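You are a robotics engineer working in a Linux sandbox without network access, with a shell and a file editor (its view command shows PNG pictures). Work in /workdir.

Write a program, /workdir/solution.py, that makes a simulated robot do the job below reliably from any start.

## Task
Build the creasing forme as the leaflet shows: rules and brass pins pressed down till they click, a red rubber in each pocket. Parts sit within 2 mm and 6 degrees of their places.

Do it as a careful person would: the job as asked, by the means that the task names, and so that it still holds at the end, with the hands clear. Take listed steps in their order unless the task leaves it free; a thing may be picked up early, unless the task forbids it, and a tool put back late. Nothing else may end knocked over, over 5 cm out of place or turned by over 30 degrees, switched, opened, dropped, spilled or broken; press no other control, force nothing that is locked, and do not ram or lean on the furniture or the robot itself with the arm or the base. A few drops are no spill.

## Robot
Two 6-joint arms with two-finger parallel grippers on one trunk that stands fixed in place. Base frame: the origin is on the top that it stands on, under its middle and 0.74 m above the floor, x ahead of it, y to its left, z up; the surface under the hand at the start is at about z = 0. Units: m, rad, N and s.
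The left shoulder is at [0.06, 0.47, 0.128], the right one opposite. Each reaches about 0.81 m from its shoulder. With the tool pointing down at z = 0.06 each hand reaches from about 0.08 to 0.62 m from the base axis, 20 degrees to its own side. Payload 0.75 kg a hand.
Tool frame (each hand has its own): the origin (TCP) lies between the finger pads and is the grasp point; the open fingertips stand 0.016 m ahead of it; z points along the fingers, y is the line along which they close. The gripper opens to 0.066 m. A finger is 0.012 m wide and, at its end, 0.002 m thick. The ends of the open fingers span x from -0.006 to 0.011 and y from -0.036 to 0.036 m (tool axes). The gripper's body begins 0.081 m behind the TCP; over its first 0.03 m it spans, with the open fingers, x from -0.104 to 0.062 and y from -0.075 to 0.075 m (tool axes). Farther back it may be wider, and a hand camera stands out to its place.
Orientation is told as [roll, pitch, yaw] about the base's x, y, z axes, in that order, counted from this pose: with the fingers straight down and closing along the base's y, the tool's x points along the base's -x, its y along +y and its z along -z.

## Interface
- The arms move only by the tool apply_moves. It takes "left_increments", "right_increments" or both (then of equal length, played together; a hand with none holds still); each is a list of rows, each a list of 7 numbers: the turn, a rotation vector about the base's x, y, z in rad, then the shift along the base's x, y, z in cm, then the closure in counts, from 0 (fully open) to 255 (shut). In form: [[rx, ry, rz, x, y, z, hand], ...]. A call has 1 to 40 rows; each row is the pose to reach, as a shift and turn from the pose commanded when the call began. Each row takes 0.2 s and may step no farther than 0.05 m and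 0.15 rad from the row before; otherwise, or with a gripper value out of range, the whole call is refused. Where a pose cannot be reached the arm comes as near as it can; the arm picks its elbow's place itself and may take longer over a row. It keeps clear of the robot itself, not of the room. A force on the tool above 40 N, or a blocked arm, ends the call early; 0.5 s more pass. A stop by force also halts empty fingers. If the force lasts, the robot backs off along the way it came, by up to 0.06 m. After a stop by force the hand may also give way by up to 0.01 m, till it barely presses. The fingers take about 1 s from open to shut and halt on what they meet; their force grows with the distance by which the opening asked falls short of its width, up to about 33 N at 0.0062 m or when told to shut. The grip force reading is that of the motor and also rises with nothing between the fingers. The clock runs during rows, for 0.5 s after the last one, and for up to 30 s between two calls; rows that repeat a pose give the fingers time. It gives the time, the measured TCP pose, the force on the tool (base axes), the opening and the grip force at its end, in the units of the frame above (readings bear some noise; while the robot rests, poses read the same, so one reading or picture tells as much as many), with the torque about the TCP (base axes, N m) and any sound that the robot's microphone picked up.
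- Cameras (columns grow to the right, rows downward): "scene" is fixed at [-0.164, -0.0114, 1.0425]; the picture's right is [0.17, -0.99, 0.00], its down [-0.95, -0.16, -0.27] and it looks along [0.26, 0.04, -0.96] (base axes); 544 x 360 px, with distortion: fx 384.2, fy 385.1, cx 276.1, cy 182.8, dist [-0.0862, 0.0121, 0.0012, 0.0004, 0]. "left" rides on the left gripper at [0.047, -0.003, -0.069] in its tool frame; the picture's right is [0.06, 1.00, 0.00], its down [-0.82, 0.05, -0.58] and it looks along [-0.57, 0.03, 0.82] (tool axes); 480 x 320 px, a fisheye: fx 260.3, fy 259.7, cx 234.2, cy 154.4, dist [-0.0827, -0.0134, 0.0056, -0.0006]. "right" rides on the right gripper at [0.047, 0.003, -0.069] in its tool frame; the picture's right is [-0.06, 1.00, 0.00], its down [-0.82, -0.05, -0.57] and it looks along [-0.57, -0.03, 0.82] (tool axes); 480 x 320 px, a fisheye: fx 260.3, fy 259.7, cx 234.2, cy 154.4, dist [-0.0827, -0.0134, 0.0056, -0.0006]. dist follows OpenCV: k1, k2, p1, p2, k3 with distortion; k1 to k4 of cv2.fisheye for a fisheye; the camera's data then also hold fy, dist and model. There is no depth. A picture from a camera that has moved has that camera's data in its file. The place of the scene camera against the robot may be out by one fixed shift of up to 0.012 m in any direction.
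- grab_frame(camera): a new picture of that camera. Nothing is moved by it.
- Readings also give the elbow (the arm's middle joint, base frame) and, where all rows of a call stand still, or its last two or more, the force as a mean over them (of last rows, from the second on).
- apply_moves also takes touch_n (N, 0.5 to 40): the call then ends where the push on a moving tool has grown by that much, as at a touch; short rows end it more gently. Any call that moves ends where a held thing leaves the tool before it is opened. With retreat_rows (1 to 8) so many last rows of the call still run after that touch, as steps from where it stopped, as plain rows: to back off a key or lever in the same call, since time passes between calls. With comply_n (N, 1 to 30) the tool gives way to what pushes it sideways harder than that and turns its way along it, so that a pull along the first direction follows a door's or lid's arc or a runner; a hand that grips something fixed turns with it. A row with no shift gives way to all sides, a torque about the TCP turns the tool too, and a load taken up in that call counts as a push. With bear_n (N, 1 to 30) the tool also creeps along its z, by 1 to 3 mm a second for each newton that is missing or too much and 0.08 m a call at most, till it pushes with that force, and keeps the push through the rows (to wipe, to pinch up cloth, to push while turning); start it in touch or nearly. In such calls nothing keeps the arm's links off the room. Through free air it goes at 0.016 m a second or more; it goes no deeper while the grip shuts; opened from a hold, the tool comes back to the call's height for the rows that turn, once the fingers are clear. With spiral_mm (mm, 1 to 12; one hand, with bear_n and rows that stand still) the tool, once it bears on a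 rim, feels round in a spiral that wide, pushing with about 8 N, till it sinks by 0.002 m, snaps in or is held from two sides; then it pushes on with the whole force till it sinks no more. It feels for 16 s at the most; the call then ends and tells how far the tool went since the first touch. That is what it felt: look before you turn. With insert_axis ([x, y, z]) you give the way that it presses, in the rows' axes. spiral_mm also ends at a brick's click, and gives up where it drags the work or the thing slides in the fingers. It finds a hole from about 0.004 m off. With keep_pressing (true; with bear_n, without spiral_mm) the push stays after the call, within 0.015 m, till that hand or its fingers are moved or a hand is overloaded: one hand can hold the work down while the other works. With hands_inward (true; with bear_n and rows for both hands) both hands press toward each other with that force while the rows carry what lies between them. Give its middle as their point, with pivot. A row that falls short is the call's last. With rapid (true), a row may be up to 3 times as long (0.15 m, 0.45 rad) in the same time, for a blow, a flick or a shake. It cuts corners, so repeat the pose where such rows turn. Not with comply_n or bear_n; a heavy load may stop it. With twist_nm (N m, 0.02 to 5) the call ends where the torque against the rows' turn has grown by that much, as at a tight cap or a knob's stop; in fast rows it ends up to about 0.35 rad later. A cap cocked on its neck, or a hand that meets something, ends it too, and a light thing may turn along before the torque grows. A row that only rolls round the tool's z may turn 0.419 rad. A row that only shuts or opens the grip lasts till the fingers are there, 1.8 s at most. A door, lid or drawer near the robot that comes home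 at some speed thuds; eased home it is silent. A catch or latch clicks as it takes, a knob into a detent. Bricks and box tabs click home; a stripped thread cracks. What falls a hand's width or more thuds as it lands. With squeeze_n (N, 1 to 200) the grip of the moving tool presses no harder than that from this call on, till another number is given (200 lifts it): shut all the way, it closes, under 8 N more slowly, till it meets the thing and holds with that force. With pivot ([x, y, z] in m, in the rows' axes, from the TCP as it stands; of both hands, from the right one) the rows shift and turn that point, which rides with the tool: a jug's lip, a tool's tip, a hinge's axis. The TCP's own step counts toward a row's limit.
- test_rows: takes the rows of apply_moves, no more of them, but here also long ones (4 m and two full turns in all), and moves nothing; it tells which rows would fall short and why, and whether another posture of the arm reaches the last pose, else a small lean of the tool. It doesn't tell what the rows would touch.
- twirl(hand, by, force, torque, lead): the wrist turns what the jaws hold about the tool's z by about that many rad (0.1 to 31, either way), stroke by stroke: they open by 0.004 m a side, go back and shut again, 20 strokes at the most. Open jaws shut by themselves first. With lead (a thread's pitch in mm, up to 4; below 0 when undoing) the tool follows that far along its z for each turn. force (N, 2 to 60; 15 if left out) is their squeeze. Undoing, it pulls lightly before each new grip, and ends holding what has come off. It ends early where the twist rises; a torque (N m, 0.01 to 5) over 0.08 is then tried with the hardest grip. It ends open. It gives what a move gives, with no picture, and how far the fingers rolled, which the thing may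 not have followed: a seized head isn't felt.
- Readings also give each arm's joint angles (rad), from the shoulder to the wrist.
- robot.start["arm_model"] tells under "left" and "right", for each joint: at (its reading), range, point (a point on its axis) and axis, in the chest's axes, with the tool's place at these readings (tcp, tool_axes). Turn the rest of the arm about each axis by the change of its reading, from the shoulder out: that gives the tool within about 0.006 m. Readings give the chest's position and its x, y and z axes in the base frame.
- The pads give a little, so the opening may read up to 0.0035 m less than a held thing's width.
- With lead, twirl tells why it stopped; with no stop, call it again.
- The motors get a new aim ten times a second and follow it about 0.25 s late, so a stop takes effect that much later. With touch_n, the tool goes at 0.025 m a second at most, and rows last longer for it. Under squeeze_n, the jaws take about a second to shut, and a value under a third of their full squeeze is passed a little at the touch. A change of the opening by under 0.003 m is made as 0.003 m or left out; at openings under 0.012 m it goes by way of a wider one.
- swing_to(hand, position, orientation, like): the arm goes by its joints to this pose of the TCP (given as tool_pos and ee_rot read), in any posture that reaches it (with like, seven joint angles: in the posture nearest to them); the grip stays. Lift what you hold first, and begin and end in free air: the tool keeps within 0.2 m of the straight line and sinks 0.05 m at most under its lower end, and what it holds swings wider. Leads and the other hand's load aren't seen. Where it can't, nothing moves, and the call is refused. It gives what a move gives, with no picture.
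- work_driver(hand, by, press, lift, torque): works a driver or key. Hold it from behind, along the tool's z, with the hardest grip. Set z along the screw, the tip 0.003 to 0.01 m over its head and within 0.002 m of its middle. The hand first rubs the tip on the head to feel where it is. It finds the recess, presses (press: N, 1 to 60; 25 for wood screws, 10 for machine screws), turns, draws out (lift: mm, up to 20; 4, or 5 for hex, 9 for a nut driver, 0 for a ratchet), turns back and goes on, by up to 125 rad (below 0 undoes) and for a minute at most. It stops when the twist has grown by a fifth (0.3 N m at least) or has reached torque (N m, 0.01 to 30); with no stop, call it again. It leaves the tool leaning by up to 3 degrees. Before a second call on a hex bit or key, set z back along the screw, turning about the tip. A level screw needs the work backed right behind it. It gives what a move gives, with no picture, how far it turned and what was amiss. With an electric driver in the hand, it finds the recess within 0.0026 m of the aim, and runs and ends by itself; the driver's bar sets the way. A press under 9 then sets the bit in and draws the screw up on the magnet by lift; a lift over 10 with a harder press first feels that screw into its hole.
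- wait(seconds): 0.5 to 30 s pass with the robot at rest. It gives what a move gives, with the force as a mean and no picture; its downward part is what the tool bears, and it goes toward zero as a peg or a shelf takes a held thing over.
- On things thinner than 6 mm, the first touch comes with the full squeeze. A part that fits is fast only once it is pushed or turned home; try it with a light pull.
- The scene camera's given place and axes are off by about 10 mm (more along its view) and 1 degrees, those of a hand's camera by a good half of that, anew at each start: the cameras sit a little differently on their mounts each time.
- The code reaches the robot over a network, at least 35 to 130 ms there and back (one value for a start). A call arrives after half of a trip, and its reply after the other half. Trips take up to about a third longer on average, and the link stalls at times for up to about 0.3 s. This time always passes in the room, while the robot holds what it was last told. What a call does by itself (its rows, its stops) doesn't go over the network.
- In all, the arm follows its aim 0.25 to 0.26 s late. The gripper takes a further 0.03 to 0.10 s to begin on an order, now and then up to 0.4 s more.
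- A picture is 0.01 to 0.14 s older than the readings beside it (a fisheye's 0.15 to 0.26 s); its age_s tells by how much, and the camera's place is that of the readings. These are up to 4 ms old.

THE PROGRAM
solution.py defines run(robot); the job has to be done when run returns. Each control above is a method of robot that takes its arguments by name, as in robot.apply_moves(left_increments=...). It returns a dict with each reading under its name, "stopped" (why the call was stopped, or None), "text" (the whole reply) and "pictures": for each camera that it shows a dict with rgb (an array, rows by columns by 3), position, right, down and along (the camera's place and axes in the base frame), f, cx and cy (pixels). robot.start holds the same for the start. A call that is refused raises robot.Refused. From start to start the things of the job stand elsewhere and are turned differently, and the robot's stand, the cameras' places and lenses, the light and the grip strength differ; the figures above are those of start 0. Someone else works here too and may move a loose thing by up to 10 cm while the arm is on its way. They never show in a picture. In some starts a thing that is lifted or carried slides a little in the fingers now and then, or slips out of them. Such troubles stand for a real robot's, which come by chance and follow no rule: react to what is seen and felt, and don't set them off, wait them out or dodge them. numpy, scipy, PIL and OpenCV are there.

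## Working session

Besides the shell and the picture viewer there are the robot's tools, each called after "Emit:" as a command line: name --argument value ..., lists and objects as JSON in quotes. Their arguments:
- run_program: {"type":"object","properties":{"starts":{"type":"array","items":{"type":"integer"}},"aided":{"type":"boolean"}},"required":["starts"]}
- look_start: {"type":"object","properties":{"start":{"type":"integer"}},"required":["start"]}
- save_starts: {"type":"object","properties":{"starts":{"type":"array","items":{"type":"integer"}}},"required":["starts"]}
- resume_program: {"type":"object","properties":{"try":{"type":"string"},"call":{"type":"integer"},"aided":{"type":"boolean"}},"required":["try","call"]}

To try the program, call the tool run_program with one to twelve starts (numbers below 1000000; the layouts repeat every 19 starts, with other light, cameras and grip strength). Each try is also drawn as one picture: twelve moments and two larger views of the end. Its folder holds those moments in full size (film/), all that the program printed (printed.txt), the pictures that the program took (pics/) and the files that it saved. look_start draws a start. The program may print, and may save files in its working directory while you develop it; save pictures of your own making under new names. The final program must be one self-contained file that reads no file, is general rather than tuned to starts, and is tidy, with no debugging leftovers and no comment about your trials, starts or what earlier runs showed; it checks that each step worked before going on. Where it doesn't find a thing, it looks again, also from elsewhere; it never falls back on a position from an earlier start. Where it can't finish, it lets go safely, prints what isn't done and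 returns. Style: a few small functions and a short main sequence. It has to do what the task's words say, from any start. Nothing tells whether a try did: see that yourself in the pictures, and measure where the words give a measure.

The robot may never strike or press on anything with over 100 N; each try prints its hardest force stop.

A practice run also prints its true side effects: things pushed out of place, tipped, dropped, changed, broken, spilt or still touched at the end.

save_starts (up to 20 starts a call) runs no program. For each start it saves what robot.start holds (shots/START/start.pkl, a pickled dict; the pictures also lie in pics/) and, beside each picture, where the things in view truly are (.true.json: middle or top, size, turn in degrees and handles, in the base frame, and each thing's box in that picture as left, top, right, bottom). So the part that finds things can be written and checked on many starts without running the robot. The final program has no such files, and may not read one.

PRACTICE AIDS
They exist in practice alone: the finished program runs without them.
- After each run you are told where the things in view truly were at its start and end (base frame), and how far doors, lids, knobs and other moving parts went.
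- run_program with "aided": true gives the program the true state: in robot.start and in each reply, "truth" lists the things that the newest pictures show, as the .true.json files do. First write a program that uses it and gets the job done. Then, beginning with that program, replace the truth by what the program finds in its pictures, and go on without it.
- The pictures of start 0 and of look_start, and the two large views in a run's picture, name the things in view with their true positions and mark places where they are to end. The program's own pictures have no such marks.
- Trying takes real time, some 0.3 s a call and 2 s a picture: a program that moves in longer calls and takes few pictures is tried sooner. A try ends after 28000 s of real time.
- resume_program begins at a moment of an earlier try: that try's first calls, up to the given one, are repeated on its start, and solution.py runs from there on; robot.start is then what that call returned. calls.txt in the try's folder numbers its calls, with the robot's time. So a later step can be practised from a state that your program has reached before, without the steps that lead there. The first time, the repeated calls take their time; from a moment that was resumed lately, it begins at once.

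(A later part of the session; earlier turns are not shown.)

```bash
cd /workdir; cat runs/027*/out.txt | grep '^T [OX]' | awk '{k=$3" "$4; n[k]++; if($2=="OK") o[k]++} END{for(k in n) print k, o[k]+0 "/" n[k]}' | sort; for d in runs/027*; do echo $d; grep '^T' $d/out.txt | cut -c3-200; done
```

```text
l a 10/12
l b 6/12
l c 9/12
m a 6/10
m b 5/10
m c 7/10
s a 8/10
s b 9/10
s c 10/10
runs/027_start0
OK l a rad0.9 q2.1 l0 -2.2,-1.3,2.0|-1.6,-0.9|-1.5,-0.9|-1.8,-1.5|-0.0,-2.3|-0.0,-2.3|-4.1,0.9,-2.9 t13|0.9,-2.5|-4.2,-0.0,-4.1 t3|-0.7,-0.6,-3.9|-0.2,0.2,-6.5 t2
OK l b rad0.9 q2.1 l0 -2.5,-1.2,1.9|-2.2,0.9|-1.7,-0.5|-0.0,-1.8|0.8,-2.4|1.3,-2.5|-3.9,0.8,-2.7 t13|0.7,-2.3|-4.1,0.2,-3.4 t4|-0.4,0.3,-4.4|-0.1,0.2,-5.4 t2
OK l c rad0.9 q2.0 l0 -3.1,-0.9,2.3|-1.5,-0.4|-2.1,-0.3|-1.9,-1.6|0.5,-2.7|0.7,-2.7|-3.3,0.7,-2.9 t9|0.4,-2.5|-3.9,0.0,-3.7 t3|-1.3,0.6,-4.9|-0.2,-0.1,-5.8 t2
OK l a rad1.0 q1.4 l0 -2.2,-2.2,3.6|-1.5,-0.1|-1.9,-1.0|-0.6,-2.1|-0.5,-2.2|0.5,-2.2|-4.5,0.1,-4.5 t13|0.3,-2.7|-3.4,0.1,-4.1 t4|-0.9,0.3,-4.5|-0.1,-0.2,-6.0 t1
OK l b rad1.0 q1.4 l0 -2.8,-1.3,2.4|-2.0,-0.1|-2.0,-0.7|0.4,-3.6|0.7,-3.7|1.6,-3.3|-3.4,1.5,-2.8 t12|1.0,-2.3|-3.0,-0.1,-4.6 t3|-0.9,0.2,-4.4|-0.3,-0.1,-4.5 t2
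OK l c rad1.0 q1.3 l1 -3.6,-1.8,2.8|-1.6,0.4|-1.3,-0.8|-1.3,-0.3|0.9,-0.9|0.5,-2.0|-3.9,0.8,-2.3 t8|0.8,-1.5|-2.8,0.3,-3.8 t3|-0.6,0.5,-3.7|-0.2,0.3,-4.5 t2
XX m a rad0.1 q2.0 l20 -1.9,-1.3,2.5|-1.2,0.7|-1.3,-1.0|-0.1,-1.7|-0.0,-1.5|0.3,-1.7|-2.0,0.2,-3.1 t15|0.1,-3.8|-1.8,0.4,-2.0 t5|2.5,-0.0,-0.8|1.0,0.0,-2.2 t4
XX m b rad0.1 q2.0 l19 -2.0,-1.9,2.9|-1.5,0.0|-0.6,-1.5|0.5,-3.4|0.2,-2.9|1.0,-2.9|-1.2,0.3,-3.6 t15|-0.2,-4.0|-2.7,0.3,-2.6 t6|2.3,1.0,-1.2|0.9,0.1,-1.7 t2
OK m c rad0.1 q2.0 l20 -3.0,-1.1,1.4|-1.0,0.8|-1.5,0.2|-1.5,-0.6|1.0,-1.2|0.7,-1.1|-3.4,0.5,-1.0 t12|0.1,-2.8|-1.6,0.2,-3.3 t7|1.9,-0.3,-3.9|1.6,0.1,-4.7 t1
OK m a rad0.3 q1.4 l20 -2.4,-1.6,1.9|-1.8,0.8|-1.9,0.2|-1.4,-0.8|-0.2,-1.3|0.6,-1.2|-3.7,0.5,-1.1 t14|0.5,-1.3|-2.7,0.1,-3.4 t7|0.0,-0.5,-3.6|0.2,-0.3,-4.4 t2
OK m b rad0.3 q1.4 l20 -3.0,-1.2,3.2|-2.2,1.0|-2.3,-0.5|0.9,-1.4|0.2,-1.5|1.2,-1.7|-2.9,0.7,-1.5 t14|0.2,-0.4|-2.4,0.0,-3.2 t6|-0.6,0.0,-3.1|0.7,-0.4,-3.8 t1
OK m c rad0.3 q1.4 l20 -1.8,-1.8,2.3|-1.5,-0.3|-1.4,-0.5|-1.3,-1.1|0.8,-1.3|0.9,-2.0|-3.8,0.4,-1.5 t10|-0.2,-0.5|-3.1,-0.0,-4.2 t6|0.1,-0.2,-5.6|0.8,-0.3,-4.4 t1
OK s a rad0.4 q1.9 l0 -2.2,-1.4,3.0|-1.4,1.6|-2.2,-0.0|0.3,-1.1|0.5,-0.7|0.2,-0.7|-4.0,0.7,-0.7 t16|0.9,-0.5|-3.1,-0.2,-3.1 t10|-0.4,-0.1,-2.9|0.5,-0.2,-4.1 t1
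OK s b rad0.4 q1.9 l0 -3.3,-1.2,1.8|-2.0,2.0|-2.7,0.1|-2.7,0.5|-2.5,-0.0|0.7,-1.1|-3.7,0.7,-1.2 t15|0.6,-1.0|-2.7,-0.2,-3.2 t9|0.1,-0.8,-2.5|0.3,-0.0,-3.7 t1
OK s c rad0.4 q1.9 l0 -1.8,-2.1,2.5|-1.6,1.9|-1.5,0.3|0.2,0.1|1.1,-0.7|0.7,-0.7|-3.8,0.9,-0.4 t13|0.4,-0.6|-2.5,-0.1,-2.4 t10|-0.3,-1.1,-1.6|0.5,-0.1,-3.6 t1
OK s a rad0.1 q1.5 l0 -2.5,-1.0,2.2|-2.6,2.1|-2.8,-0.1|-2.8,-0.1|-2.7,-0.4|-2.7,-0.4|-4.1,-2.3,-0.4 t17|0.5,-0.1|-3.3,-0.2,-3.3 t10|-0.1,0.4,-3.3|0.2,-0.0,-3.8 t1
OK s b rad0.1 q1.5 l0 -2.4,-0.9,2.7|-2.3,1.9|-2.0,-0.4|-2.1,-0.4|-2.0,-1.0|0.2,-1.9|-4.2,0.5,-2.0 t14|0.7,-3.4|-2.0,-0.2,-5.1 t7|-0.9,-0.4,-4.8|-0.3,-0.3,-4.7 t2
OK s c rad0.1 q1.5 l0 -3.0,-1.4,2.7|-2.5,1.1|-2.1,-0.3|-2.4,-0.7|-2.5,0.3|-1.8,-0.1|-3.7,-0.9,-0.7 t13|0.8,-1.2|-2.9,-0.2,-2.6 t9|-0.8,0.1,-3.8|0.3,-0.2,-4.2 t0
runs/027_start11
OK l a rad0.9 q2.1 l0 -3.1,-0.4,2.4|-3.5,3.1|-3.8,0.6|-2.9,-0.4|-2.9,-0.4|-1.9,-0.8|-4.6,-1.9,-0.8 t13|-0.3,-2.9|-3.6,-0.3,-4.0 t4|0.1,-0.1,-5.2|0.4,-0.3,-5.4 t1
OK l b rad0.9 q2.1 l0 -2.1,-2.1,2.5|-2.2,1.6|-1.1,-1.1|0.5,-1.4|1.5,-1.9|1.1,-1.5|-6.1,1.5,-1.7 t13|1.4,-1.6|-5.0,0.3,-3.1 t4|-0.6,-0.6,-3.1|0.3,0.3,-4.2 t0
OK l c rad0.9 q2.0 l0 -3.1,-2.1,2.9|-1.2,-0.6|-1.1,-1.1|0.5,-2.8|0.6,-2.8|1.2,-3.3|-2.6,0.6,-3.4 t9|0.7,-2.0|-2.2,0.8,-2.7 t3|-1.2,0.9,-3.0|-0.4,0.2,-5.1 t2
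OK l a rad1.0 q1.4 l0 -2.7,-1.0,1.9|-0.7,-0.8|-1.9,0.2|-2.1,-0.9|0.2,-3.2|0.5,-2.6|-4.4,0.9,-3.1 t12|0.9,-2.5|-3.9,0.2,-4.1 t3|-2.0,0.5,-4.2|-0.2,0.0,-5.2 t1
XX l b rad1.0 q1.4 l0 -3.3,-1.1,4.1|-1.8,-0.0|-2.3,-1.5|-0.0,-3.0|-0.2,-2.8|1.1,-3.0|-5.5,0.4,-4.1 t12|3.3,-3.0|-3.4,-0.1,-4.4 t1|13.5,-2.7,-3.6
XX l c rad1.0 q1.3 l0 -2.4,-1.4,1.6|-2.7,1.8|-1.5,-0.8|0.7,-2.1|1.0,-2.5|2.5,-2.8|-4.5,3.0,-2.7 t7|1.8,-3.0|-3.6,-0.3,-2.5 t4|12.4,-2.8,-0.9
XX m a rad0.1 q2.0 l20 -2.5,-1.9,2.1|-2.2,2.3|-1.4,1.1|-1.1,-0.5|0.6,-0.2|1.6,-0.1|-3.6,1.0,-0.9 t15|0.1,-1.9|-3.6,-0.1,0.0 t6|1.4,0.1,-1.4|0.9,0.0,-1.2 t2
XX m b rad0.1 q2.0 l20 -2.4,-1.3,3.2|-1.4,1.7|-1.3,0.3|0.7,-0.7|0.8,-0.5|0.8,-1.0|-3.9,1.2,-1.1 t15|0.7,-1.3|-5.1,-0.6,-1.1 t6|-0.4,-0.5,-0.2|-0.0,-0.9,-0.7 t1
OK m c rad0.1 q2.0 l20 -3.3,-2.8,2.4|-1.2,0.8|-0.8,-0.7|-1.1,-2.3|-1.0,-2.7|-1.0,-2.7|-2.8,0.0,-4.7 t11|0.6,-5.1|-1.4,-0.1,-5.2 t5|0.5,-0.1,-4.6|0.7,0.1,-5.8 t0
OK m a rad0.4 q1.4 l20 -3.0,-1.3,1.1|-1.4,-0.9|-2.1,-0.6|-2.7,-0.3|-0.3,-1.1|-0.4,-1.5|-3.4,0.3,-1.9 t15|0.6,-2.1|-1.1,-0.1,-4.2 t8|0.1,0.4,-4.7|0.8,-0.2,-4.7 t2
OK m b rad0.4 q1.4 l20 -2.3,-1.7,1.3|-2.1,1.6|-1.9,-0.8|0.3,-1.6|0.1,-2.1|-0.3,-2.1|-0.6,0.1,-3.3 t18|-0.6,-4.0|-2.3,0.1,-3.9 t13|1.7,0.2,-3.2|1.7,-0.3,-5.4 t5
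OK m c rad0.4 q1.4 l20 -2.9,-2.5,2.2|-0.6,-0.3|-1.0,-0.5|-0.5,-0.7|-0.5,-1.8|-0.4,-3.9|-2.3,-0.0,-4.1 t13|-0.1,-3.8|-1.6,0.1,-5.0 t11|1.1,-0.6,-5.0|1.7,-0.3,-5.0 t5
OK s a rad0.2 q2.0 l0 -2.1,-2.2,1.9|-0.3,1.6|-0.2,-0.2|0.8,-0.7|0.5,-0.5|0.6,-1.1|-4.2,0.9,-0.8 t17|0.5,-0.7|-3.4,-0.1,-2.8 t10|-0.3,-0.7,-2.3|0.5,0.1,-5.4 t0
OK s b rad0.2 q2.0 l0 -2.8,-2.2,3.1|-1.3,1.3|-1.0,-0.5|-1.1,-1.1|-1.0,-1.1|0.1,-2.2|-5.3,0.5,-1.9 t16|0.9,-2.1|-2.4,-0.1,-3.8 t9|-0.2,0.3,-4.9|0.3,-0.1,-7.1 t1
OK s c rad0.2 q2.0 l0 -3.2,-2.4,2.1|-2.2,1.7|-1.4,-0.3|0.7,-0.9|0.9,-0.8|0.9,-0.8|-4.3,0.9,-0.8 t14|-0.2,-1.8|-3.1,-0.1,-2.2 t10|0.4,-0.5,-2.1|0.7,-0.2,-4.1 t1
OK s a rad0.3 q1.4 l0 -2.0,-1.7,1.7|-1.7,-0.3|-1.2,-0.5|-1.3,-1.2|-1.5,-1.1|0.3,-1.7|-4.6,0.5,-1.6 t15|0.7,-0.6|-3.6,-0.0,-4.4 t8|-1.0,-0.4,-5.4|-0.1,0.2,-7.0 t2
OK s b rad0.3 q1.4 l0 -2.3,-2.2,2.9|-1.8,0.6|-0.2,-1.9|-0.1,-2.4|0.4,-3.1|0.5,-3.1|-2.0,-0.2,-3.6 t15|0.8,-4.3|-0.8,-0.2,-3.7 t9|-0.7,0.2,-3.1|0.6,0.1,-5.7 t2
OK s c rad0.3 q1.4 l0 -3.3,-2.3,3.5|-1.5,1.2|-2.4,0.6|-2.9,1.4|-2.9,1.4|-1.9,1.4|-5.0,-1.8,0.4 t11|0.2,-0.3|-3.0,-0.0,-2.5 t5|-1.2,0.2,-2.6|-0.8,-0.1,-3.7 t2
runs/027_start14
OK l a rad0.9 q2.3 l0 -3.0,-1.3,3.9|-2.0,1.3|-1.8,-0.2|0.3,-1.1|0.4,-1.1|1.3,-1.4|-4.8,0.6,-1.4 t14|0.2,-1.7|-3.3,0.3,-3.8 t4|-0.1,-0.6,-2.9|0.6,0.2,-3.9 t1
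OK l b rad0.9 q2.3 l0 -3.0,-0.2,2.9|-0.7,-0.1|-1.7,-1.5|-0.3,-3.1|1.0,-3.7|1.6,-3.4|-4.1,1.9,-3.3 t14|1.5,-2.5|-4.0,0.3,-4.6 t2|-0.5,-0.3,-4.4|-0.1,0.2,-5.7 t2
OK l c rad0.9 q2.2 l0 -3.2,-1.1,3.2|-1.9,0.9|-1.6,0.0|-1.2,-0.9|0.3,-1.5|1.2,-2.0|-3.5,1.0,-2.0 t10|1.0,-2.2|-3.9,0.3,-3.1 t4|-0.5,-0.4,-3.1|0.1,-0.2,-4.3 t1
XX l a rad1.0 q1.7 l0 -2.9,-2.1,3.3|-1.9,0.4|-2.3,-1.9|-0.4,-3.0|0.8,-3.1|0.4,-2.8|-3.9,0.7,-3.3 t13|2.4,-2.7|-4.1,1.5,-2.4 t2|-0.7,0.4,-2.7|7.2,0.1,-5.4 t9
XX l b rad1.0 q1.7 l0 -2.6,-1.5,2.8|-0.9,-1.3|-0.1,-3.0|0.2,-3.6|0.3,-3.6|0.4,-3.6|-3.3,1.0,-4.1 t13|4.5,-4.4
XX l c rad1.0 q1.6 l0 -1.8,-0.3,2.0|-2.9,1.5|-2.7,0.0|-0.4,-1.2|0.3,-1.4|1.5,-1.9|-5.1,1.7,-2.4 t8|1.5,-1.5|-3.1,0.3,-3.2 t4|0.6,-0.9,-1.5|6.8,-1.5,-1.2 t1
XX m a rad0.1 q1.3 l20 -2.2,-1.8,2.9|-4.1,3.1|-2.2,-0.2|0.1,-0.5|0.4,-1.5|0.3,-2.4|-5.3,0.5,-1.3 t15|0.4,-2.6|-3.7,-0.1,-2.9 t7|0.8,0.4,-0.6|0.7,-2.3,0.0 t1
XX m b rad0.1 q1.3 l19 -3.2,-2.0,2.5|-1.9,3.1|-1.1,-0.4|2.7,-1.1|8.8,-0.7
XX m c rad0.1 q1.3 l19 -0.9,-1.3,1.7|-3.0,2.5|-2.6,0.0|1.0,0.3|3.4,-0.8|6.4,-0.7
XX m a rad0.0 q1.3 l20 -3.4,-1.4,3.2|-1.2,0.5|-1.1,-0.5|0.4,0.6|4.3,-0.1
XX m b rad0.0 q1.2 l20 -3.3,-0.8,6.8|-1.3,0.1|-1.7,-1.5|0.8,-2.1|0.5,-1.8|0.9,-3.7|-4.4,0.9,-3.2 t14|8.2,-2.6
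XX m c rad0.0 q1.3 l21 -4.9,-1.5,3.3|-3.8,-0.6|-3.0,0.1|-1.6,0.8|0.1,-0.1|5.5,1.4
OK s a rad0.1 q1.4 l10 -2.9,-1.3,1.5|-1.0,-1.4|-1.1,-0.4|-0.4,-3.7|0.3,-3.6|-0.2,-4.2|-4.8,-0.4,-3.8 t16|0.4,-4.5|-2.9,0.3,-5.5 t9|0.1,0.3,-4.0|0.6,-0.0,-7.0 t1
XX s b rad0.1 q1.5 l10 -1.7,-2.6,1.5|-3.0,2.4|-1.7,0.1|2.8,-1.0|4.6,-1.1
OK s c rad0.1 q1.5 l10 -2.4,-1.7,1.7|-2.7,1.6|-2.5,-0.1|-1.9,-0.6|0.3,-0.7|0.1,-1.1|-4.5,0.4,-1.0 t14|1.1,-3.1|-3.6,-0.1,-3.0 t11|-0.6,-0.4,-3.8|0.7,-0.2,-5.7 t1
XX s a rad0.3 q1.4 l10 -2.2,-1.4,1.3|-1.1,1.5|-1.7,0.6|-1.5,-0.3|0.2,-0.5|0.2,-0.5|-4.4,0.4,-1.4 t15|1.5,-0.1|-3.0,0.3,-3.1 t9|1.9,-1.5,0.9|1.4,-3.0,-0.2 t1
OK s b rad0.3 q1.4 l10 -3.0,-2.0,2.6|-1.7,1.7|-1.7,-0.3|-0.7,-0.2|0.9,-1.3|1.0,-1.5|-3.9,0.2,-1.9 t16|0.3,-2.5|-3.9,0.3,-3.0 t10|-0.6,0.5,-2.7|0.1,0.1,-4.9 t0
OK s c rad0.3 q1.4 l10 -3.2,-3.0,3.4|-0.7,-0.6|-0.3,-1.5|0.2,-3.9|0.2,-3.9|-0.5,-3.9|-3.5,-0.1,-3.9 t13|-0.2,-3.7|-3.3,0.3,-4.2 t11|-0.5,0.0,-2.5|-0.2,-0.2,-4.8 t2
runs/027_start5
XX l a rad0.8 q1.5 l27 -3.8,-2.3,3.7|-1.5,0.2|-1.2,-0.5|-0.4,-1.2|1.2,-1.7|0.7,-1.1|-4.6,1.0,-2.1|3.2,-2.5|-4.6,1.0,-1.7|-0.6,1.7,-3.7|6.5,-5.0,-0.5
XX l b rad0.8 q1.5 l27 -2.4,-0.3,1.5|-1.7,2.0|-1.3,-0.0|0.8,-2.6|0.5,-2.1|1.4,-2.2|-1.1,1.0,-2.4|1.0,-2.4|-2.8,1.1,-0.4|0.6,0.1,-2.1|0.4,-0.0,-1.9
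OK l c rad0.8 q1.5 l27 -3.2,-1.2,2.7|-1.8,1.5|-2.1,-0.7|-0.3,-2.1|0.3,-2.2|-0.1,-1.6|-3.2,1.1,-2.0|1.3,-1.1|-2.7,0.3,-2.3|-0.4,0.7,-3.2|0.1,-0.0,-2.6
OK l a rad0.8 q1.3 l26 -3.2,-1.7,2.7|-2.9,0.8|-2.8,-0.1|-2.2,-0.6|-1.9,-1.1|-1.5,-1.2|-4.0,0.3,-3.4|-0.3,-1.9|-1.4,-0.0,-3.8|0.8,0.2,-2.8|0.7,-0.2,-5.7
XX l b rad0.8 q1.3 l25 -4.1,-2.0,6.9|-2.9,4.0|-1.4,1.0|-0.6,1.1|1.7,0.5|5.2,0.1
OK l c rad0.8 q1.2 l24 -1.8,-1.8,3.4|-0.5,1.5|-0.1,-0.9|0.5,-2.2|0.6,-2.4|0.6,-1.8|-3.7,0.7,-2.5|1.1,-2.3|-3.0,0.5,-2.3|-0.3,0.8,-4.9|0.6,0.2,-4.8
OK m a rad0.7 q1.5 l34 -4.1,-1.5,3.7|-1.9,-0.4|-2.3,-0.1|-1.9,-1.5|-1.4,-1.8|0.4,-1.5|-4.5,0.3,-1.0 t15|-0.2,-3.5|-2.3,0.0,-6.3 t7|0.3,0.4,-7.5|0.8,-0.0,-6.8 t2
XX m b rad0.7 q1.4 l33 -2.9,-1.6,4.8|-1.5,-0.7|-1.5,-1.1|-0.8,-1.5|-0.2,-2.6|-0.0,-2.3|-2.0,0.1,-3.1 t15|-0.3,-2.9|-0.6,-0.0,-5.2 t9|1.5,0.3,-5.5|1.8,-0.4,-5.7 t4
OK m c rad0.7 q1.4 l34 -2.7,-1.2,1.8|-1.4,2.1|-1.8,-0.2|-2.1,-0.2|0.0,-0.6|-0.0,-0.6|-4.1,0.3,-1.0 t12|-0.2,-4.0|-1.5,-0.1,-4.2 t8|0.5,-0.5,-4.6|1.1,0.1,-4.0 t2
OK m a rad0.7 q1.3 l33 -4.8,-2.0,4.7|-1.6,0.3|-2.3,0.1|-1.4,0.0|0.7,-0.7|0.8,-0.1|-6.6,0.8,-0.1 t15|-1.0,-4.1|-3.1,-0.0,-5.1 t8|1.2,-0.5,-5.9|0.9,-0.0,-7.0 t1
OK m b rad0.7 q1.3 l33 -2.8,-1.8,1.9|-1.5,1.6|-1.7,-0.4|-1.5,-0.9|-0.1,-1.0|-0.5,-0.9|-4.0,0.4,-2.4 t15|0.0,-1.7|-1.6,0.0,-3.8 t7|-0.1,0.4,-2.9|1.1,0.1,-4.2 t2
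OK m c rad0.7 q1.2 l33 -3.5,-0.8,2.8|-2.1,1.4|-1.7,-0.5|-1.7,-0.5|-0.6,-2.3|0.1,-1.8|-3.1,-0.2,-3.0 t10|-0.1,-3.2|-2.1,-0.2,-3.6 t6|-0.5,0.8,-3.7|0.8,-0.1,-3.8 t1
OK s a rad0.7 q1.2 l0 -3.7,-1.5,3.3|-0.9,0.8|-0.4,-2.9|0.2,-4.1|0.6,-2.9|0.5,-2.3|-2.2,-0.0,-2.3 t16|0.5,-1.5|-3.6,0.3,-2.9 t8|-0.3,0.0,-3.1|0.5,-0.3,-5.5 t2
OK s b rad0.7 q1.2 l0 -3.5,-1.7,2.8|-2.5,-0.2|-2.5,-0.8|-0.1,-1.1|-0.1,-1.1|0.2,-1.2|-3.1,0.7,-1.7 t15|1.7,-1.5|-3.1,-0.2,-2.7 t8|-1.1,0.0,-3.8|0.4,-0.2,-3.3 t1
OK s c rad0.7 q1.1 l0 -3.1,-2.1,1.9|-1.1,0.2|-1.6,-0.3|-1.1,-0.3|-0.7,-1.0|0.7,-1.1|-3.4,0.4,-1.4 t13|0.3,-3.0|-2.3,-0.1,-4.6 t10|0.3,-0.1,-4.7|1.3,-0.3,-6.0 t3
OK s a rad0.6 q1.6 l0 -2.3,-2.2,2.5|-1.9,0.8|-1.2,-0.8|-1.2,-0.8|0.4,-1.0|0.4,-1.0|-3.4,0.8,-1.1 t16|0.7,-0.1|-2.9,0.4,-3.5 t9|-0.6,1.0,-3.8|0.2,0.1,-3.9 t0
OK s b rad0.6 q1.6 l0 -2.6,-2.1,1.9|-1.0,1.7|-0.5,-1.6|-0.3,-2.6|-0.3,-2.6|0.0,-2.6|-1.9,0.5,-2.1 t17|0.2,-1.1|-2.1,0.4,-3.4 t10|-0.6,-0.1,-2.9|0.9,0.1,-5.6 t3
OK s c rad0.6 q1.5 l0 -3.3,-1.3,2.5|-3.1,2.0|-2.2,1.2|-0.9,0.0|1.0,-0.0|0.8,-1.0|-4.4,0.7,-0.8 t13|0.6,0.3|-3.9,-0.1,-2.5 t11|0.4,0.2,-3.5|0.4,-0.2,-4.1 t1
runs/027_start6
OK l a rad0.9 q2.1 l0 -3.5,-1.5,3.3|-2.5,-0.2|-2.8,-0.9|-2.7,-1.3|-0.4,-2.1|0.6,-2.7|-3.5,0.5,-2.5 t13|0.3,-4.2|-2.3,-0.1,-5.1 t3|-0.8,-0.2,-5.6|-0.4,-0.3,-5.5 t1
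OK l b rad0.9 q2.1 l0 -2.6,-2.2,3.3|-1.3,-0.0|-1.3,-1.1|0.4,-1.9|0.7,-1.9|0.7,-1.9|-4.6,1.4,-2.7 t13|1.6,-2.3|-3.7,0.4,-4.5 t3|-1.2,-0.4,-4.4|-0.5,0.3,-5.0 t1
OK l c rad0.9 q2.0 l0 -2.9,-1.6,2.6|-2.6,0.4|-2.6,-0.1|-2.2,-1.1|0.3,-1.9|0.8,-2.2|-3.3,0.7,-2.1 t8|1.1,-1.3|-2.8,-0.1,-3.1 t3|-0.8,-0.2,-2.7|-0.4,-0.2,-4.3 t1
OK l a rad1.0 q1.4 l0 -3.5,-0.9,1.9|-3.0,1.8|-2.2,-0.3|-1.9,-1.5|0.5,-2.0|0.8,-2.3|-5.0,0.1,-1.9 t13|0.7,-2.6|-4.8,-0.3,-2.8 t5|0.1,-0.7,-3.6|-0.2,-0.2,-3.7 t0
OK l b rad1.0 q1.4 l0 -3.0,-1.4,2.8|-2.0,1.7|-1.9,-0.5|-1.3,-1.6|-0.0,-2.9|1.1,-2.5|-4.6,1.3,-3.1 t12|0.5,-1.5|-3.7,-0.2,-4.4 t3|-0.9,-0.0,-4.8|-0.1,-0.1,-4.4 t1
XX l c rad1.0 q1.3 l0 -2.7,-2.3,2.1|-1.8,0.2|-1.5,-1.7|0.1,-3.3|0.7,-4.2|0.4,-3.9|-4.0,0.7,-4.5 t8|3.0,-3.9|-4.3,1.2,-3.0 t1|11.1,-0.3,-2.4
OK m a rad0.2 q2.0 l20 -2.4,-1.1,3.9|-2.5,1.2|-2.3,-0.2|0.4,-1.0|0.3,-1.2|0.5,-1.2|-3.3,0.6,-1.2 t14|0.3,-3.7|-2.6,-0.2,-3.2 t7|-0.6,-0.3,-3.3|0.3,-0.2,-4.1 t1
OK m b rad0.2 q2.0 l20 -2.5,-1.5,2.5|-2.5,1.5|-2.4,-0.5|0.1,-2.4|-0.4,-2.8|0.4,-3.2|-2.2,0.6,-3.2 t15|0.3,-3.3|-1.4,-0.2,-4.6 t6|-0.4,0.0,-4.0|0.4,-0.2,-4.4 t1
OK m c rad0.2 q2.0 l20 -1.7,-1.0,2.4|-3.1,2.1|-2.5,-0.4|-1.5,-0.8|0.2,-1.6|0.1,-1.6|-3.2,0.6,-1.7 t12|0.5,-3.4|-3.1,-0.2,-3.2 t8|0.0,0.5,-4.1|0.6,-0.2,-4.6 t2
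OK m a rad0.1 q2.0 l20 -2.9,-2.0,2.4|-2.3,1.3|-2.1,-0.1|-0.2,-1.7|-0.7,-2.1|-0.4,-2.7|-2.7,0.1,-2.7 t16|0.3,-4.5|-3.2,0.0,-0.6 t9|2.1,0.1,-1.5|0.6,-0.1,-5.2 t2
OK m b rad0.1 q2.0 l20 -4.0,-1.1,4.1|-1.7,0.9|-1.7,-0.6|-0.6,-2.4|0.1,-3.0|0.1,-3.0|-1.8,0.4,-3.6 t15|-0.5,-4.9|-2.8,-0.3,-1.9 t7|-0.5,-0.5,-1.9|0.2,-0.1,-4.6 t1
XX m c rad0.1 q2.0 l19 -2.6,-1.6,3.7|-0.9,1.5|-2.1,-0.4|0.7,-0.8|0.7,-2.0|0.7,-1.6|-2.7,0.4,-1.8 t12|-0.3,-4.3|-2.1,0.2,-4.1 t6|2.8,1.4,-0.8|1.3,0.2,-2.0 t2
XX s a rad0.3 q1.4 l0 -3.0,-2.1,3.1|-1.9,1.3|-1.4,-0.6|0.7,-0.8|0.7,-0.8|1.2,-1.4|-3.0,1.0,-0.6 t15|1.6,-0.3|-2.5,0.3,-3.4 t9|1.7,-1.7,-0.9|1.3,-3.0,-0.1 t0
OK s b rad0.3 q1.4 l0 -4.2,-1.5,2.6|-1.6,0.9|-1.6,-0.8|-0.2,-1.6|0.1,-1.7|0.1,-1.7|-2.9,0.5,-1.6 t15|1.1,-1.7|-2.5,-0.2,-4.0 t9|-1.4,0.3,-4.6|0.4,0.0,-4.7 t1
OK s c rad0.3 q1.4 l0 -2.9,-2.1,1.3|-1.6,0.1|-1.6,-0.4|-2.1,-0.5|-2.1,0.5|-1.0,-0.1|-3.0,-0.7,-0.8 t12|0.7,-2.2|-1.6,0.2,-3.4 t9|-1.2,-0.3,-3.4|0.4,-0.1,-4.8 t0
OK s a rad0.4 q1.9 l0 -2.4,-1.6,2.1|-1.1,1.0|-1.8,0.2|0.8,-0.7|0.9,-1.6|1.0,-1.4|-3.6,0.8,-0.8 t16|0.8,-1.0|-3.0,-0.1,-2.4 t10|-0.6,-0.9,-2.1|0.2,-0.2,-4.7 t0
OK s b rad0.4 q1.9 l0 -2.9,-1.8,2.6|-2.5,-0.4|-1.6,-0.9|-1.5,-0.5|-0.7,-1.1|0.6,-1.9|-3.3,0.5,-1.7 t15|-0.2,-1.3|-2.1,-0.1,-4.3 t8|-1.5,-0.4,-3.9|0.7,-0.2,-4.9 t1
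OK s c rad0.4 q1.8 l0 -3.1,-1.7,4.6|-2.1,1.5|-1.5,-0.4|-1.5,-0.4|-1.4,-0.4|-1.3,0.1|-3.6,-0.7,-0.8 t12|1.2,-1.7|-2.7,-0.2,-1.8 t9|-0.9,-0.8,-2.7|0.2,-0.2,-4.0 t0
runs/027_start7
OK l a rad0.9 q2.1 l0 -3.0,-2.0,2.6|-4.2,1.6|-4.1,-0.4|-3.6,-0.9|-3.2,-1.1|0.4,-2.2|-3.6,0.7,-2.6 t12|0.3,-3.5|-3.1,0.1,-5.4 t3|-1.0,-0.2,-5.6|0.1,-0.0,-5.9 t1
XX l b rad0.9 q2.1 l0 -2.4,-1.4,2.7|-0.7,0.6|-1.4,-1.0|0.0,-3.0|0.5,-3.0|0.8,-3.1|-2.5,1.3,-3.5 t13|4.2,-2.5
OK l c rad0.9 q2.0 l0 -2.7,-0.2,3.0|-2.2,0.0|-2.4,-0.4|-2.2,-0.4|0.7,-2.0|1.0,-2.8|-4.4,0.7,-2.4 t9|0.5,-1.9|-2.7,0.0,-5.2 t4|-0.2,0.1,-5.0|0.3,-0.1,-5.1 t0
OK l a rad1.0 q1.4 l0 -2.9,-3.2,2.6|-2.3,1.1|-1.8,-0.7|-1.1,-1.3|0.4,-2.6|0.6,-2.7|-3.3,0.5,-2.8 t12|0.4,-2.4|-3.9,0.5,-2.8 t4|-0.5,0.3,-3.5|-0.2,-0.1,-3.4 t1
XX l b rad1.0 q1.4 l1 -2.4,-2.2,3.8|-1.2,-0.4|-1.2,-1.2|1.7,-2.0|2.1,-2.1|4.1,-1.5
OK l c rad1.0 q1.3 l0 -2.8,-2.1,3.3|-2.7,0.3|-2.2,-1.3|-2.0,-1.6|-2.0,-1.6|0.9,-2.0|-4.2,0.6,-4.2 t8|1.2,-1.6|-3.9,0.7,-2.5 t3|-0.2,0.1,-2.2|-0.2,0.3,-4.6 t2
```

```bash
cd /workdir && wc -l src/* dev/*.py dev/*.sh && cat src/10_base.py src/20_things.py
```

```text
   195 src/10_base.py
   106 src/20_things.py
   197 src/30_arm.py
   227 src/40_find.py
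   290 src/50_work.py
   100 src/60_main.py
    14 dev/an2.py
    17 dev/an3.py
    20 dev/an4.py
    34 dev/an5.py
    41 dev/ba1.py
    52 dev/ba2.py
    46 dev/ba3.py
    33 dev/cam.py
    33 dev/coarse.py
    20 dev/e10.py
    19 dev/e11.py
    32 dev/e12.py
    47 dev/e13.py
    20 dev/e14.py
    54 dev/e15.py
    57 dev/e16.py
    17 dev/e3.py
    38 dev/e4.py
    35 dev/e5.py
    37 dev/e6.py
    30 dev/e7.py
    17 dev/e8.py
    43 dev/e9.py
    20 dev/ent.py
    18 dev/fing.py
    18 dev/fitv.py
    33 dev/fr1.py
    27 dev/fr2.py
    16 dev/fr3.py
    54 dev/harness.py
    22 dev/kin.py
    20 dev/lib.py
    28 dev/main1.py
    10 dev/seq.py
    12 dev/sheet.py
     1 dev/st.py
     6 dev/state.py
    19 dev/t1.py
     9 dev/t2.py
    21 dev/t3.py
    24 dev/t4.py
    20 dev/t5.py
    20 dev/t6.py
    18 dev/t7.py
    38 dev/t8.py
    57 dev/track.py
    34 dev/xlib.py
    31 dev/xlib2.py
    16 dev/zoom.py
     2 dev/mk.sh
     3 dev/o.sh
  2468 total
"""Builds the creasing forme: long, medium and short rules, then rubbers, then brass pins."""
from collections import namedtuple
from itertools import product

import cv2
import numpy as np
from scipy import ndimage
from scipy.optimize import least_squares
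from scipy.spatial.transform import Rotation

MM, DEG = 0.001, np.pi / 180


class Trouble(Exception):
    """A step did not work out."""


# ---------------------------------------------------------------- poses (4 x 4 matrices)

def pose(turn=(0, 0, 0), shift=(0, 0, 0)):
    T = np.eye(4)
    T[:3, :3] = Rotation.from_rotvec(turn).as_matrix()
    T[:3, 3] = shift
    return T


def at(x=0.0, y=0.0, z=0.0, yaw=0.0):
    return pose((0, 0, yaw), (x, y, z))


def from_axes(axes, origin):
    u, _, v = np.linalg.svd(np.array(axes, float).T)
    T = at(*origin)
    T[:3, :3] = u @ v
    return T


def inv(T):
    return np.linalg.inv(T)


def apply(T, points):
    return np.asarray(points) @ T[:3, :3].T + T[:3, 3]


def gap(start, end):
    """The turn and the shift, in the outer frame, that lead from one pose to another."""
    turn = Rotation.from_matrix(end[:3, :3] @ start[:3, :3].T).as_rotvec()
    return np.r_[turn, end[:3, 3] - start[:3, 3]]


def moved(T, step):
    out = pose(step[:3]) @ T
    out[:3, 3] = T[:3, 3] + step[3:]
    return out


def yaw_of(T):
    return np.arctan2(T[1, 0], T[0, 0])


def unit(v):
    return v / (np.linalg.norm(v, axis=-1, keepdims=True) + 1e-12)


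DOWN = pose((0, np.pi, 0))


# ---------------------------------------------------------------- pictures

class Picture:
    def __init__(self, data):
        self.rgb = data['rgb']
        self.pose = from_axes([data['right'], data['down'], data['along']], data['position'])
        self.focal = np.array([data['f'], data.get('fy', data['f'])])
        self.centre = np.array([data['cx'], data['cy']])
        self.dist = np.array(data.get('dist', np.zeros(5)), float)
        self.fisheye = data.get('model') == 'fisheye'
        linear = cv2.GaussianBlur((self.rgb.astype(np.float32) / 255) ** 2.2, (0, 0), 0.6)
        self.light = linear[..., 0]
        self.warmth, self.redness, self.brass = (linear @ np.float32(mix) for mix in ([1, 0, -1], [1, -1.6, 0], [1, 0, -3.5]))
        self.free, self.share = np.ones(self.rgb.shape[:2], np.uint8), 0

    def pixels(self, points):
        """Where points, given in the camera's frame, appear."""
        k = self.dist
        if self.fisheye:
            r = np.hypot(points[..., 0], points[..., 1]) + 1e-12
            t = np.minimum(np.arctan2(r, points[..., 2]), 1.5)
            flat = points[..., :2] * (t * np.polyval([*k[3::-1], 1], t * t) / r)[..., None]
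        else:
            x, y = np.moveaxis(points[..., :2] / np.maximum(points[..., 2:], 1e-3), -1, 0)
            r2 = np.minimum(x * x + y * y, 2)
            gain = np.polyval([k[4], k[1], k[0], 1], r2)
            flat = np.stack([x * gain + 2 * k[2] * x * y + k[3] * (r2 + 2 * x * x),
                             y * gain + 2 * k[3] * x * y + k[2] * (r2 + 2 * y * y)], -1)
        return flat * self.focal + self.centre

    def ground(self, pixel, height):
        """The point at this height that a pixel shows."""
        ray = np.r_[(pixel - self.centre) / self.focal, 1]
        for _ in range(30):
            ray[:2] += (pixel - self.pixels(ray)) / self.focal
        ray = self.pose[:3, :3] @ ray
        return self.pose[:3, 3] + ray * (height - self.pose[2, 3]) / min(ray[2], -1e-3)

    def sample(self, image, pixels, outside=0.0):
        return ndimage.map_coordinates(image, [pixels[..., 1], pixels[..., 0]], order=1, cval=outside)

    def hide(self, pixels, margin=4):
        outline = [np.int32(np.clip(pixels, -2000, 2000))]
        cv2.fillPoly(self.free, outline, 0)
        cv2.polylines(self.free, outline, True, 0, 2 * margin)


# ---------------------------------------------------------------- fitting edge models
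# An edge model is an array of samples: a point, the edge's direction, and the way to its brighter side.

def edge(a, b, brighter, step=3 * MM, trim=1 * MM):
    a, b = np.array(a, float), np.array(b, float)
    length = np.linalg.norm(b - a)
    count = max(1, int((length - 2 * trim) / step))
    along = trim + (np.arange(count) + 0.5) / count * (length - 2 * trim)
    return np.array([[a + unit(b - a) * s, unit(b - a), brighter] for s in along])


def rectangle(T, length, width, sign=1, step=3 * MM):
    """The rim of a dark patch in the plane z = 0 of T, or with sign -1 of a bright one."""
    corners = apply(T, np.array([[1, -1, 0], [1, 1, 0], [-1, 1, 0], [-1, -1, 0]]) * [length / 2, width / 2, 0])
    return np.vstack([edge(a, b, sign * np.cross(unit(b - a), T[:3, 2]), step)
                      for a, b in zip(corners, np.roll(corners, -1, 0))])


def circle(T, radius, sign=1):
    angles = np.arange(20) * np.pi / 10
    out = np.c_[np.cos(angles), np.sin(angles), 0 * angles] @ T[:3, :3].T
    return np.stack([T[:3, 3] + radius * out, np.cross(T[:3, 2], out), sign * out], 1)


def outline(corners, T):
    """The outline of a bright convex body with these corners, at the pose T in the camera's frame."""
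    seen = apply(T, corners)
    hull = corners[cv2.convexHull(np.float32(seen[:, :2] / seen[:, 2:]), returnPoints=False)[:, 0]]
    eye, parts = inv(T)[:3, 3], []
    for a, b in zip(hull, np.roll(hull, -1, 0)):
        across = unit(np.cross(b - a, a - eye))
        parts.append(edge(a, b, across * np.sign(across @ (corners.mean(0) - a)), 1 * MM, 0.1 * np.linalg.norm(b - a)))
    return np.vstack(parts)


def find_edges(pic, image, T, model, reach, contrast=0.012):
    """Searches across each sample for a step up in the image; gives its place, normal, and what was in view and found."""
    points = apply(T, model[:, 0])
    here = pic.pixels(points)
    along, bright = (pic.pixels(points + 1e-4 * model[:, k] @ T[:3, :3].T) - here for k in (1, 2))
    along = unit(along)
    normal = np.c_[-along[:, 1], along[:, 0]]
    normal *= np.sign((normal * bright).sum(1))[:, None]
    offsets = np.arange(-reach - 1, reach + 1.1, 0.5)
    line = here[:, None] + normal[:, None] * offsets[:, None]
    profile = sum(pic.sample(image, line + k * along[:, None], np.nan) for k in (-1, 0, 1)) / 3
    slope, offsets = np.nan_to_num(profile[:, 2:] - profile[:, :-2]), offsets[1:-1]
    peak = (slope[:, 1:-1] >= slope[:, :-2]) & (slope[:, 1:-1] >= slope[:, 2:])
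    best = 1 + np.argmax(peak * slope[:, 1:-1] * np.exp(-0.5 * (offsets[1:-1] / reach) ** 2), 1)
    a, b, c = (slope[np.arange(len(best)), best + k] for k in (-1, 0, 1))
    found = here + normal * (offsets[best] + np.clip(0.25 * (a - c) / (a - 2 * b + c - 1e-9), -0.25, 0.25))[:, None]
    in_view = pic.sample(pic.free, here) > 0
    return found, normal, in_view, in_view & (b >= a) & (b >= c) & (b > contrast) & (pic.sample(pic.free, found) > 0)


Fit = namedtuple('Fit', 'pose hits seen share')


def fit_pose(pic, image, guess, model, doubt, reaches=(8, 5, 3, 2), centre=None):
    """Pose of a model in the camera's frame. The guess is in doubt by these turns and shifts in the frame centre."""
    T, total = guess, np.zeros(6)
    centre = at(z=0.1) if centre is None else centre
    prior = np.diag(1 / np.array(doubt) ** 2)
    for reach in reaches:
        found, normal, in_view, good = find_edges(pic, image, T, model, reach)
        for _ in range(4):
            points = apply(T, model[:, 0])
            here = pic.pixels(points)
            miss = ((here - found) * normal).sum(1)
            slope = np.stack([((pic.pixels(points + 1e-6 * e) - here) * normal).sum(1) / 1e-6 for e in centre[:3, :3].T], 1)
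            J = np.c_[np.cross(apply(inv(centre), points), slope), slope]
            weight = good / (1 + (miss / (0.35 * reach)) ** 2) ** 2 / reach
            step = -np.linalg.solve(J.T @ (J * weight[:, None]) + prior, J.T @ (weight * miss) + prior @ total)
            T, total = centre @ pose(step[:3], step[3:]) @ inv(centre) @ T, total + step
    hits = good & (abs(miss) < 1)
    return Fit(T, hits, in_view.sum(), hits.sum() / max(in_view.sum(), 30))


def doubt_of(turn, shift):
    return np.r_[np.broadcast_to(turn, 3) * DEG, np.broadcast_to(shift, 3) * MM]


# ---------------------------------------------------------------- the things, as the leaflet and the racks have them

class Kind:
    """A kind of part. Its own frame has the origin in the middle of its top and x along its length."""

    def __init__(self, name, size, proud, grip_depth, channel):
        self.name, self.channel = name, channel
        self.size, self.proud, self.grip_depth = np.array(size) * MM, proud * MM, grip_depth * MM
        self.corners = np.array([[x, y, z] for x in (-0.5, 0.5) for y in (-0.5, 0.5) for z in (0, -1)]) * self.size


LONG, MEDIUM, SHORT = RULES = [Kind(name + ' rule', (length, 3, 23), 11, 9, 'warmth')
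                               for name, length in (('long', 84), ('medium', 54), ('short', 34))]
RUBBER = Kind('rubber', (28, 16, 18), 13, 8, 'redness')
PIN = Kind('brass pin', (10, 10, 23), 11, 9, 'brass')
PIN.corners = np.array([[r * np.cos(a), r * np.sin(a), -z] for a in np.arange(24) * np.pi / 12
                        for r, z in ((4.2, 0), (5, 0.8), (5, 22.2), (4.2, 23))]) * MM
BOARD_TOP, RACK_PROUD = 18 * MM, 14.4 * MM


class Seat:
    """A slot, pocket or hole: its middle on the board's top, with x along its length."""

    def __init__(self, kind, x, y, yaw=0, proud=None, full=False):
        self.kind, self.pose, self.full = kind, at(x * MM, y * MM, 0, yaw * DEG), full
        self.top = self.pose @ at(z=kind.proud if proud is None else proud)


class Board:
    """The forme or a rack. Each arm keeps its own idea of where the board's top lies."""

    def __init__(self, name, size, seats, fixed=False):
        self.name, self.size, self.seats, self.fixed, self.pose = name, np.array(size) * MM, seats, fixed, {}

    def empty(self, kind):
        return [seat for seat in self.seats if seat.kind is kind and not seat.full]

    def place_for(self, arm):
        return self.pose.get(arm, next(iter(self.pose.values())))

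    def model(self):
        parts = [rectangle(at(), *self.size, sign=-1, step=4 * MM)]
        for seat in self.seats:
            length, width, _ = seat.kind.size
            play = 0.9 * MM if seat.kind is RUBBER else 0.4 * MM
            if seat.full and seat.kind in RULES:
                parts.append(rectangle(seat.top, length, width - 0.4 * MM))
            elif not seat.full:
                parts.append(circle(seat.pose, width / 2) if seat.kind is PIN else rectangle(seat.pose, length + play, width + play))
        return np.vstack(parts)

    def fit(self, pic, guess, doubt, reaches):
        return fit_pose(pic, pic.warmth, guess, self.model(), doubt, reaches)


class LooseRubber(Board):
    """A rubber that stands on the top: a board with one seat."""

    def __init__(self):
        super().__init__('rubber', (28, 16), [Seat(RUBBER, 0, 0, proud=0, full=True)])

    def fit(self, pic, guess, doubt, reaches):
        return fit_outline(pic, RUBBER, guess, doubt * [0.2, 0.2, 4, 1, 1, 0.3], reaches)


def fit_outline(pic, kind, guess, doubt, reaches, pivot=at()):
    for reach in (reaches, reaches[-2:]):
        fit = fit_pose(pic, getattr(pic, kind.channel), guess, outline(kind.corners, guess), doubt, reach, guess @ pivot)
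        guess = fit.pose
    return fit


def make_boards():
    forme = Board('forme', (270, 216),
                  [Seat(LONG, x, 0, 90) for x in (60, 0, -40, -100)]
                  + [Seat(MEDIUM, x, y) for x, y in ((-70, 85), (-70, 47), (30, -85), (30, -47))]
                  + [Seat(SHORT, x, y) for x in (-20, 80) for y in (47, -47)]
                  + [Seat(RUBBER, x, 0, 90) for x in (-70, -20, 30, 80)]
                  + [Seat(PIN, x, y) for x, y in ((119, 18), (100, -88), (-85, -88))], fixed=True)
    rows = (-54, -18, 18, 54)
    long_rack = Board('rack of long rules', (149, 149), [Seat(LONG, x, 22, 90, RACK_PROUD, True) for x in rows]
                      + [Seat(PIN, x, -54, 0, RACK_PROUD, True) for x in (-45, 0, 45)])
    short_rack = Board('rack of short rules', (149, 149),
                       [Seat(kind, x, y, 0, RACK_PROUD, True) for kind, x in ((MEDIUM, -32), (SHORT, 42)) for y in rows])
    return forme, [long_rack, short_rack]


# Outer, end and inner edge of a finger (tool frame, y from its pad), each with the way off the finger.
FINGER = np.array([[[6.3, 2.2, 15], [11.45, 14.45, -12], [0, 1000, 0]],
                   [[5, -0.2, 16], [-4, -0.1, 16.35], [0, -1000, 0]],
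                   [[-5.6, 0.3, 12], [-22.9, 5.15, -35], [0, -1000, 0]]]) * MM
FINGERTIP = 16 * MM
HAND = np.array([[x, y, -81] for x in (-104, 62) for y in (-75, 75)]) * MM


def finger_model(opening):
    return np.vstack([edge((a + [0, opening / 2, 0]) * mirror, (b + [0, opening / 2, 0]) * mirror, off * mirror, 1 * MM, 0)
                      for mirror in np.array([[1, 1, 1], [1, -1, 1]]) for a, b, off in FINGER])


def finger_outline(opening, side):
    corners = np.array([[16, 90, -26], [16, 25, -25], [6.3, 0, 17], [-5, 0, 17], [-40, 9, -70], [-40, 90, -70]]) * MM
    corners = (corners + [0, opening / 2, 0]) * [1, side, 1]
    return np.vstack([np.linspace(a, b, 8) for a, b in zip(corners, np.roll(corners, -1, 0))])
```

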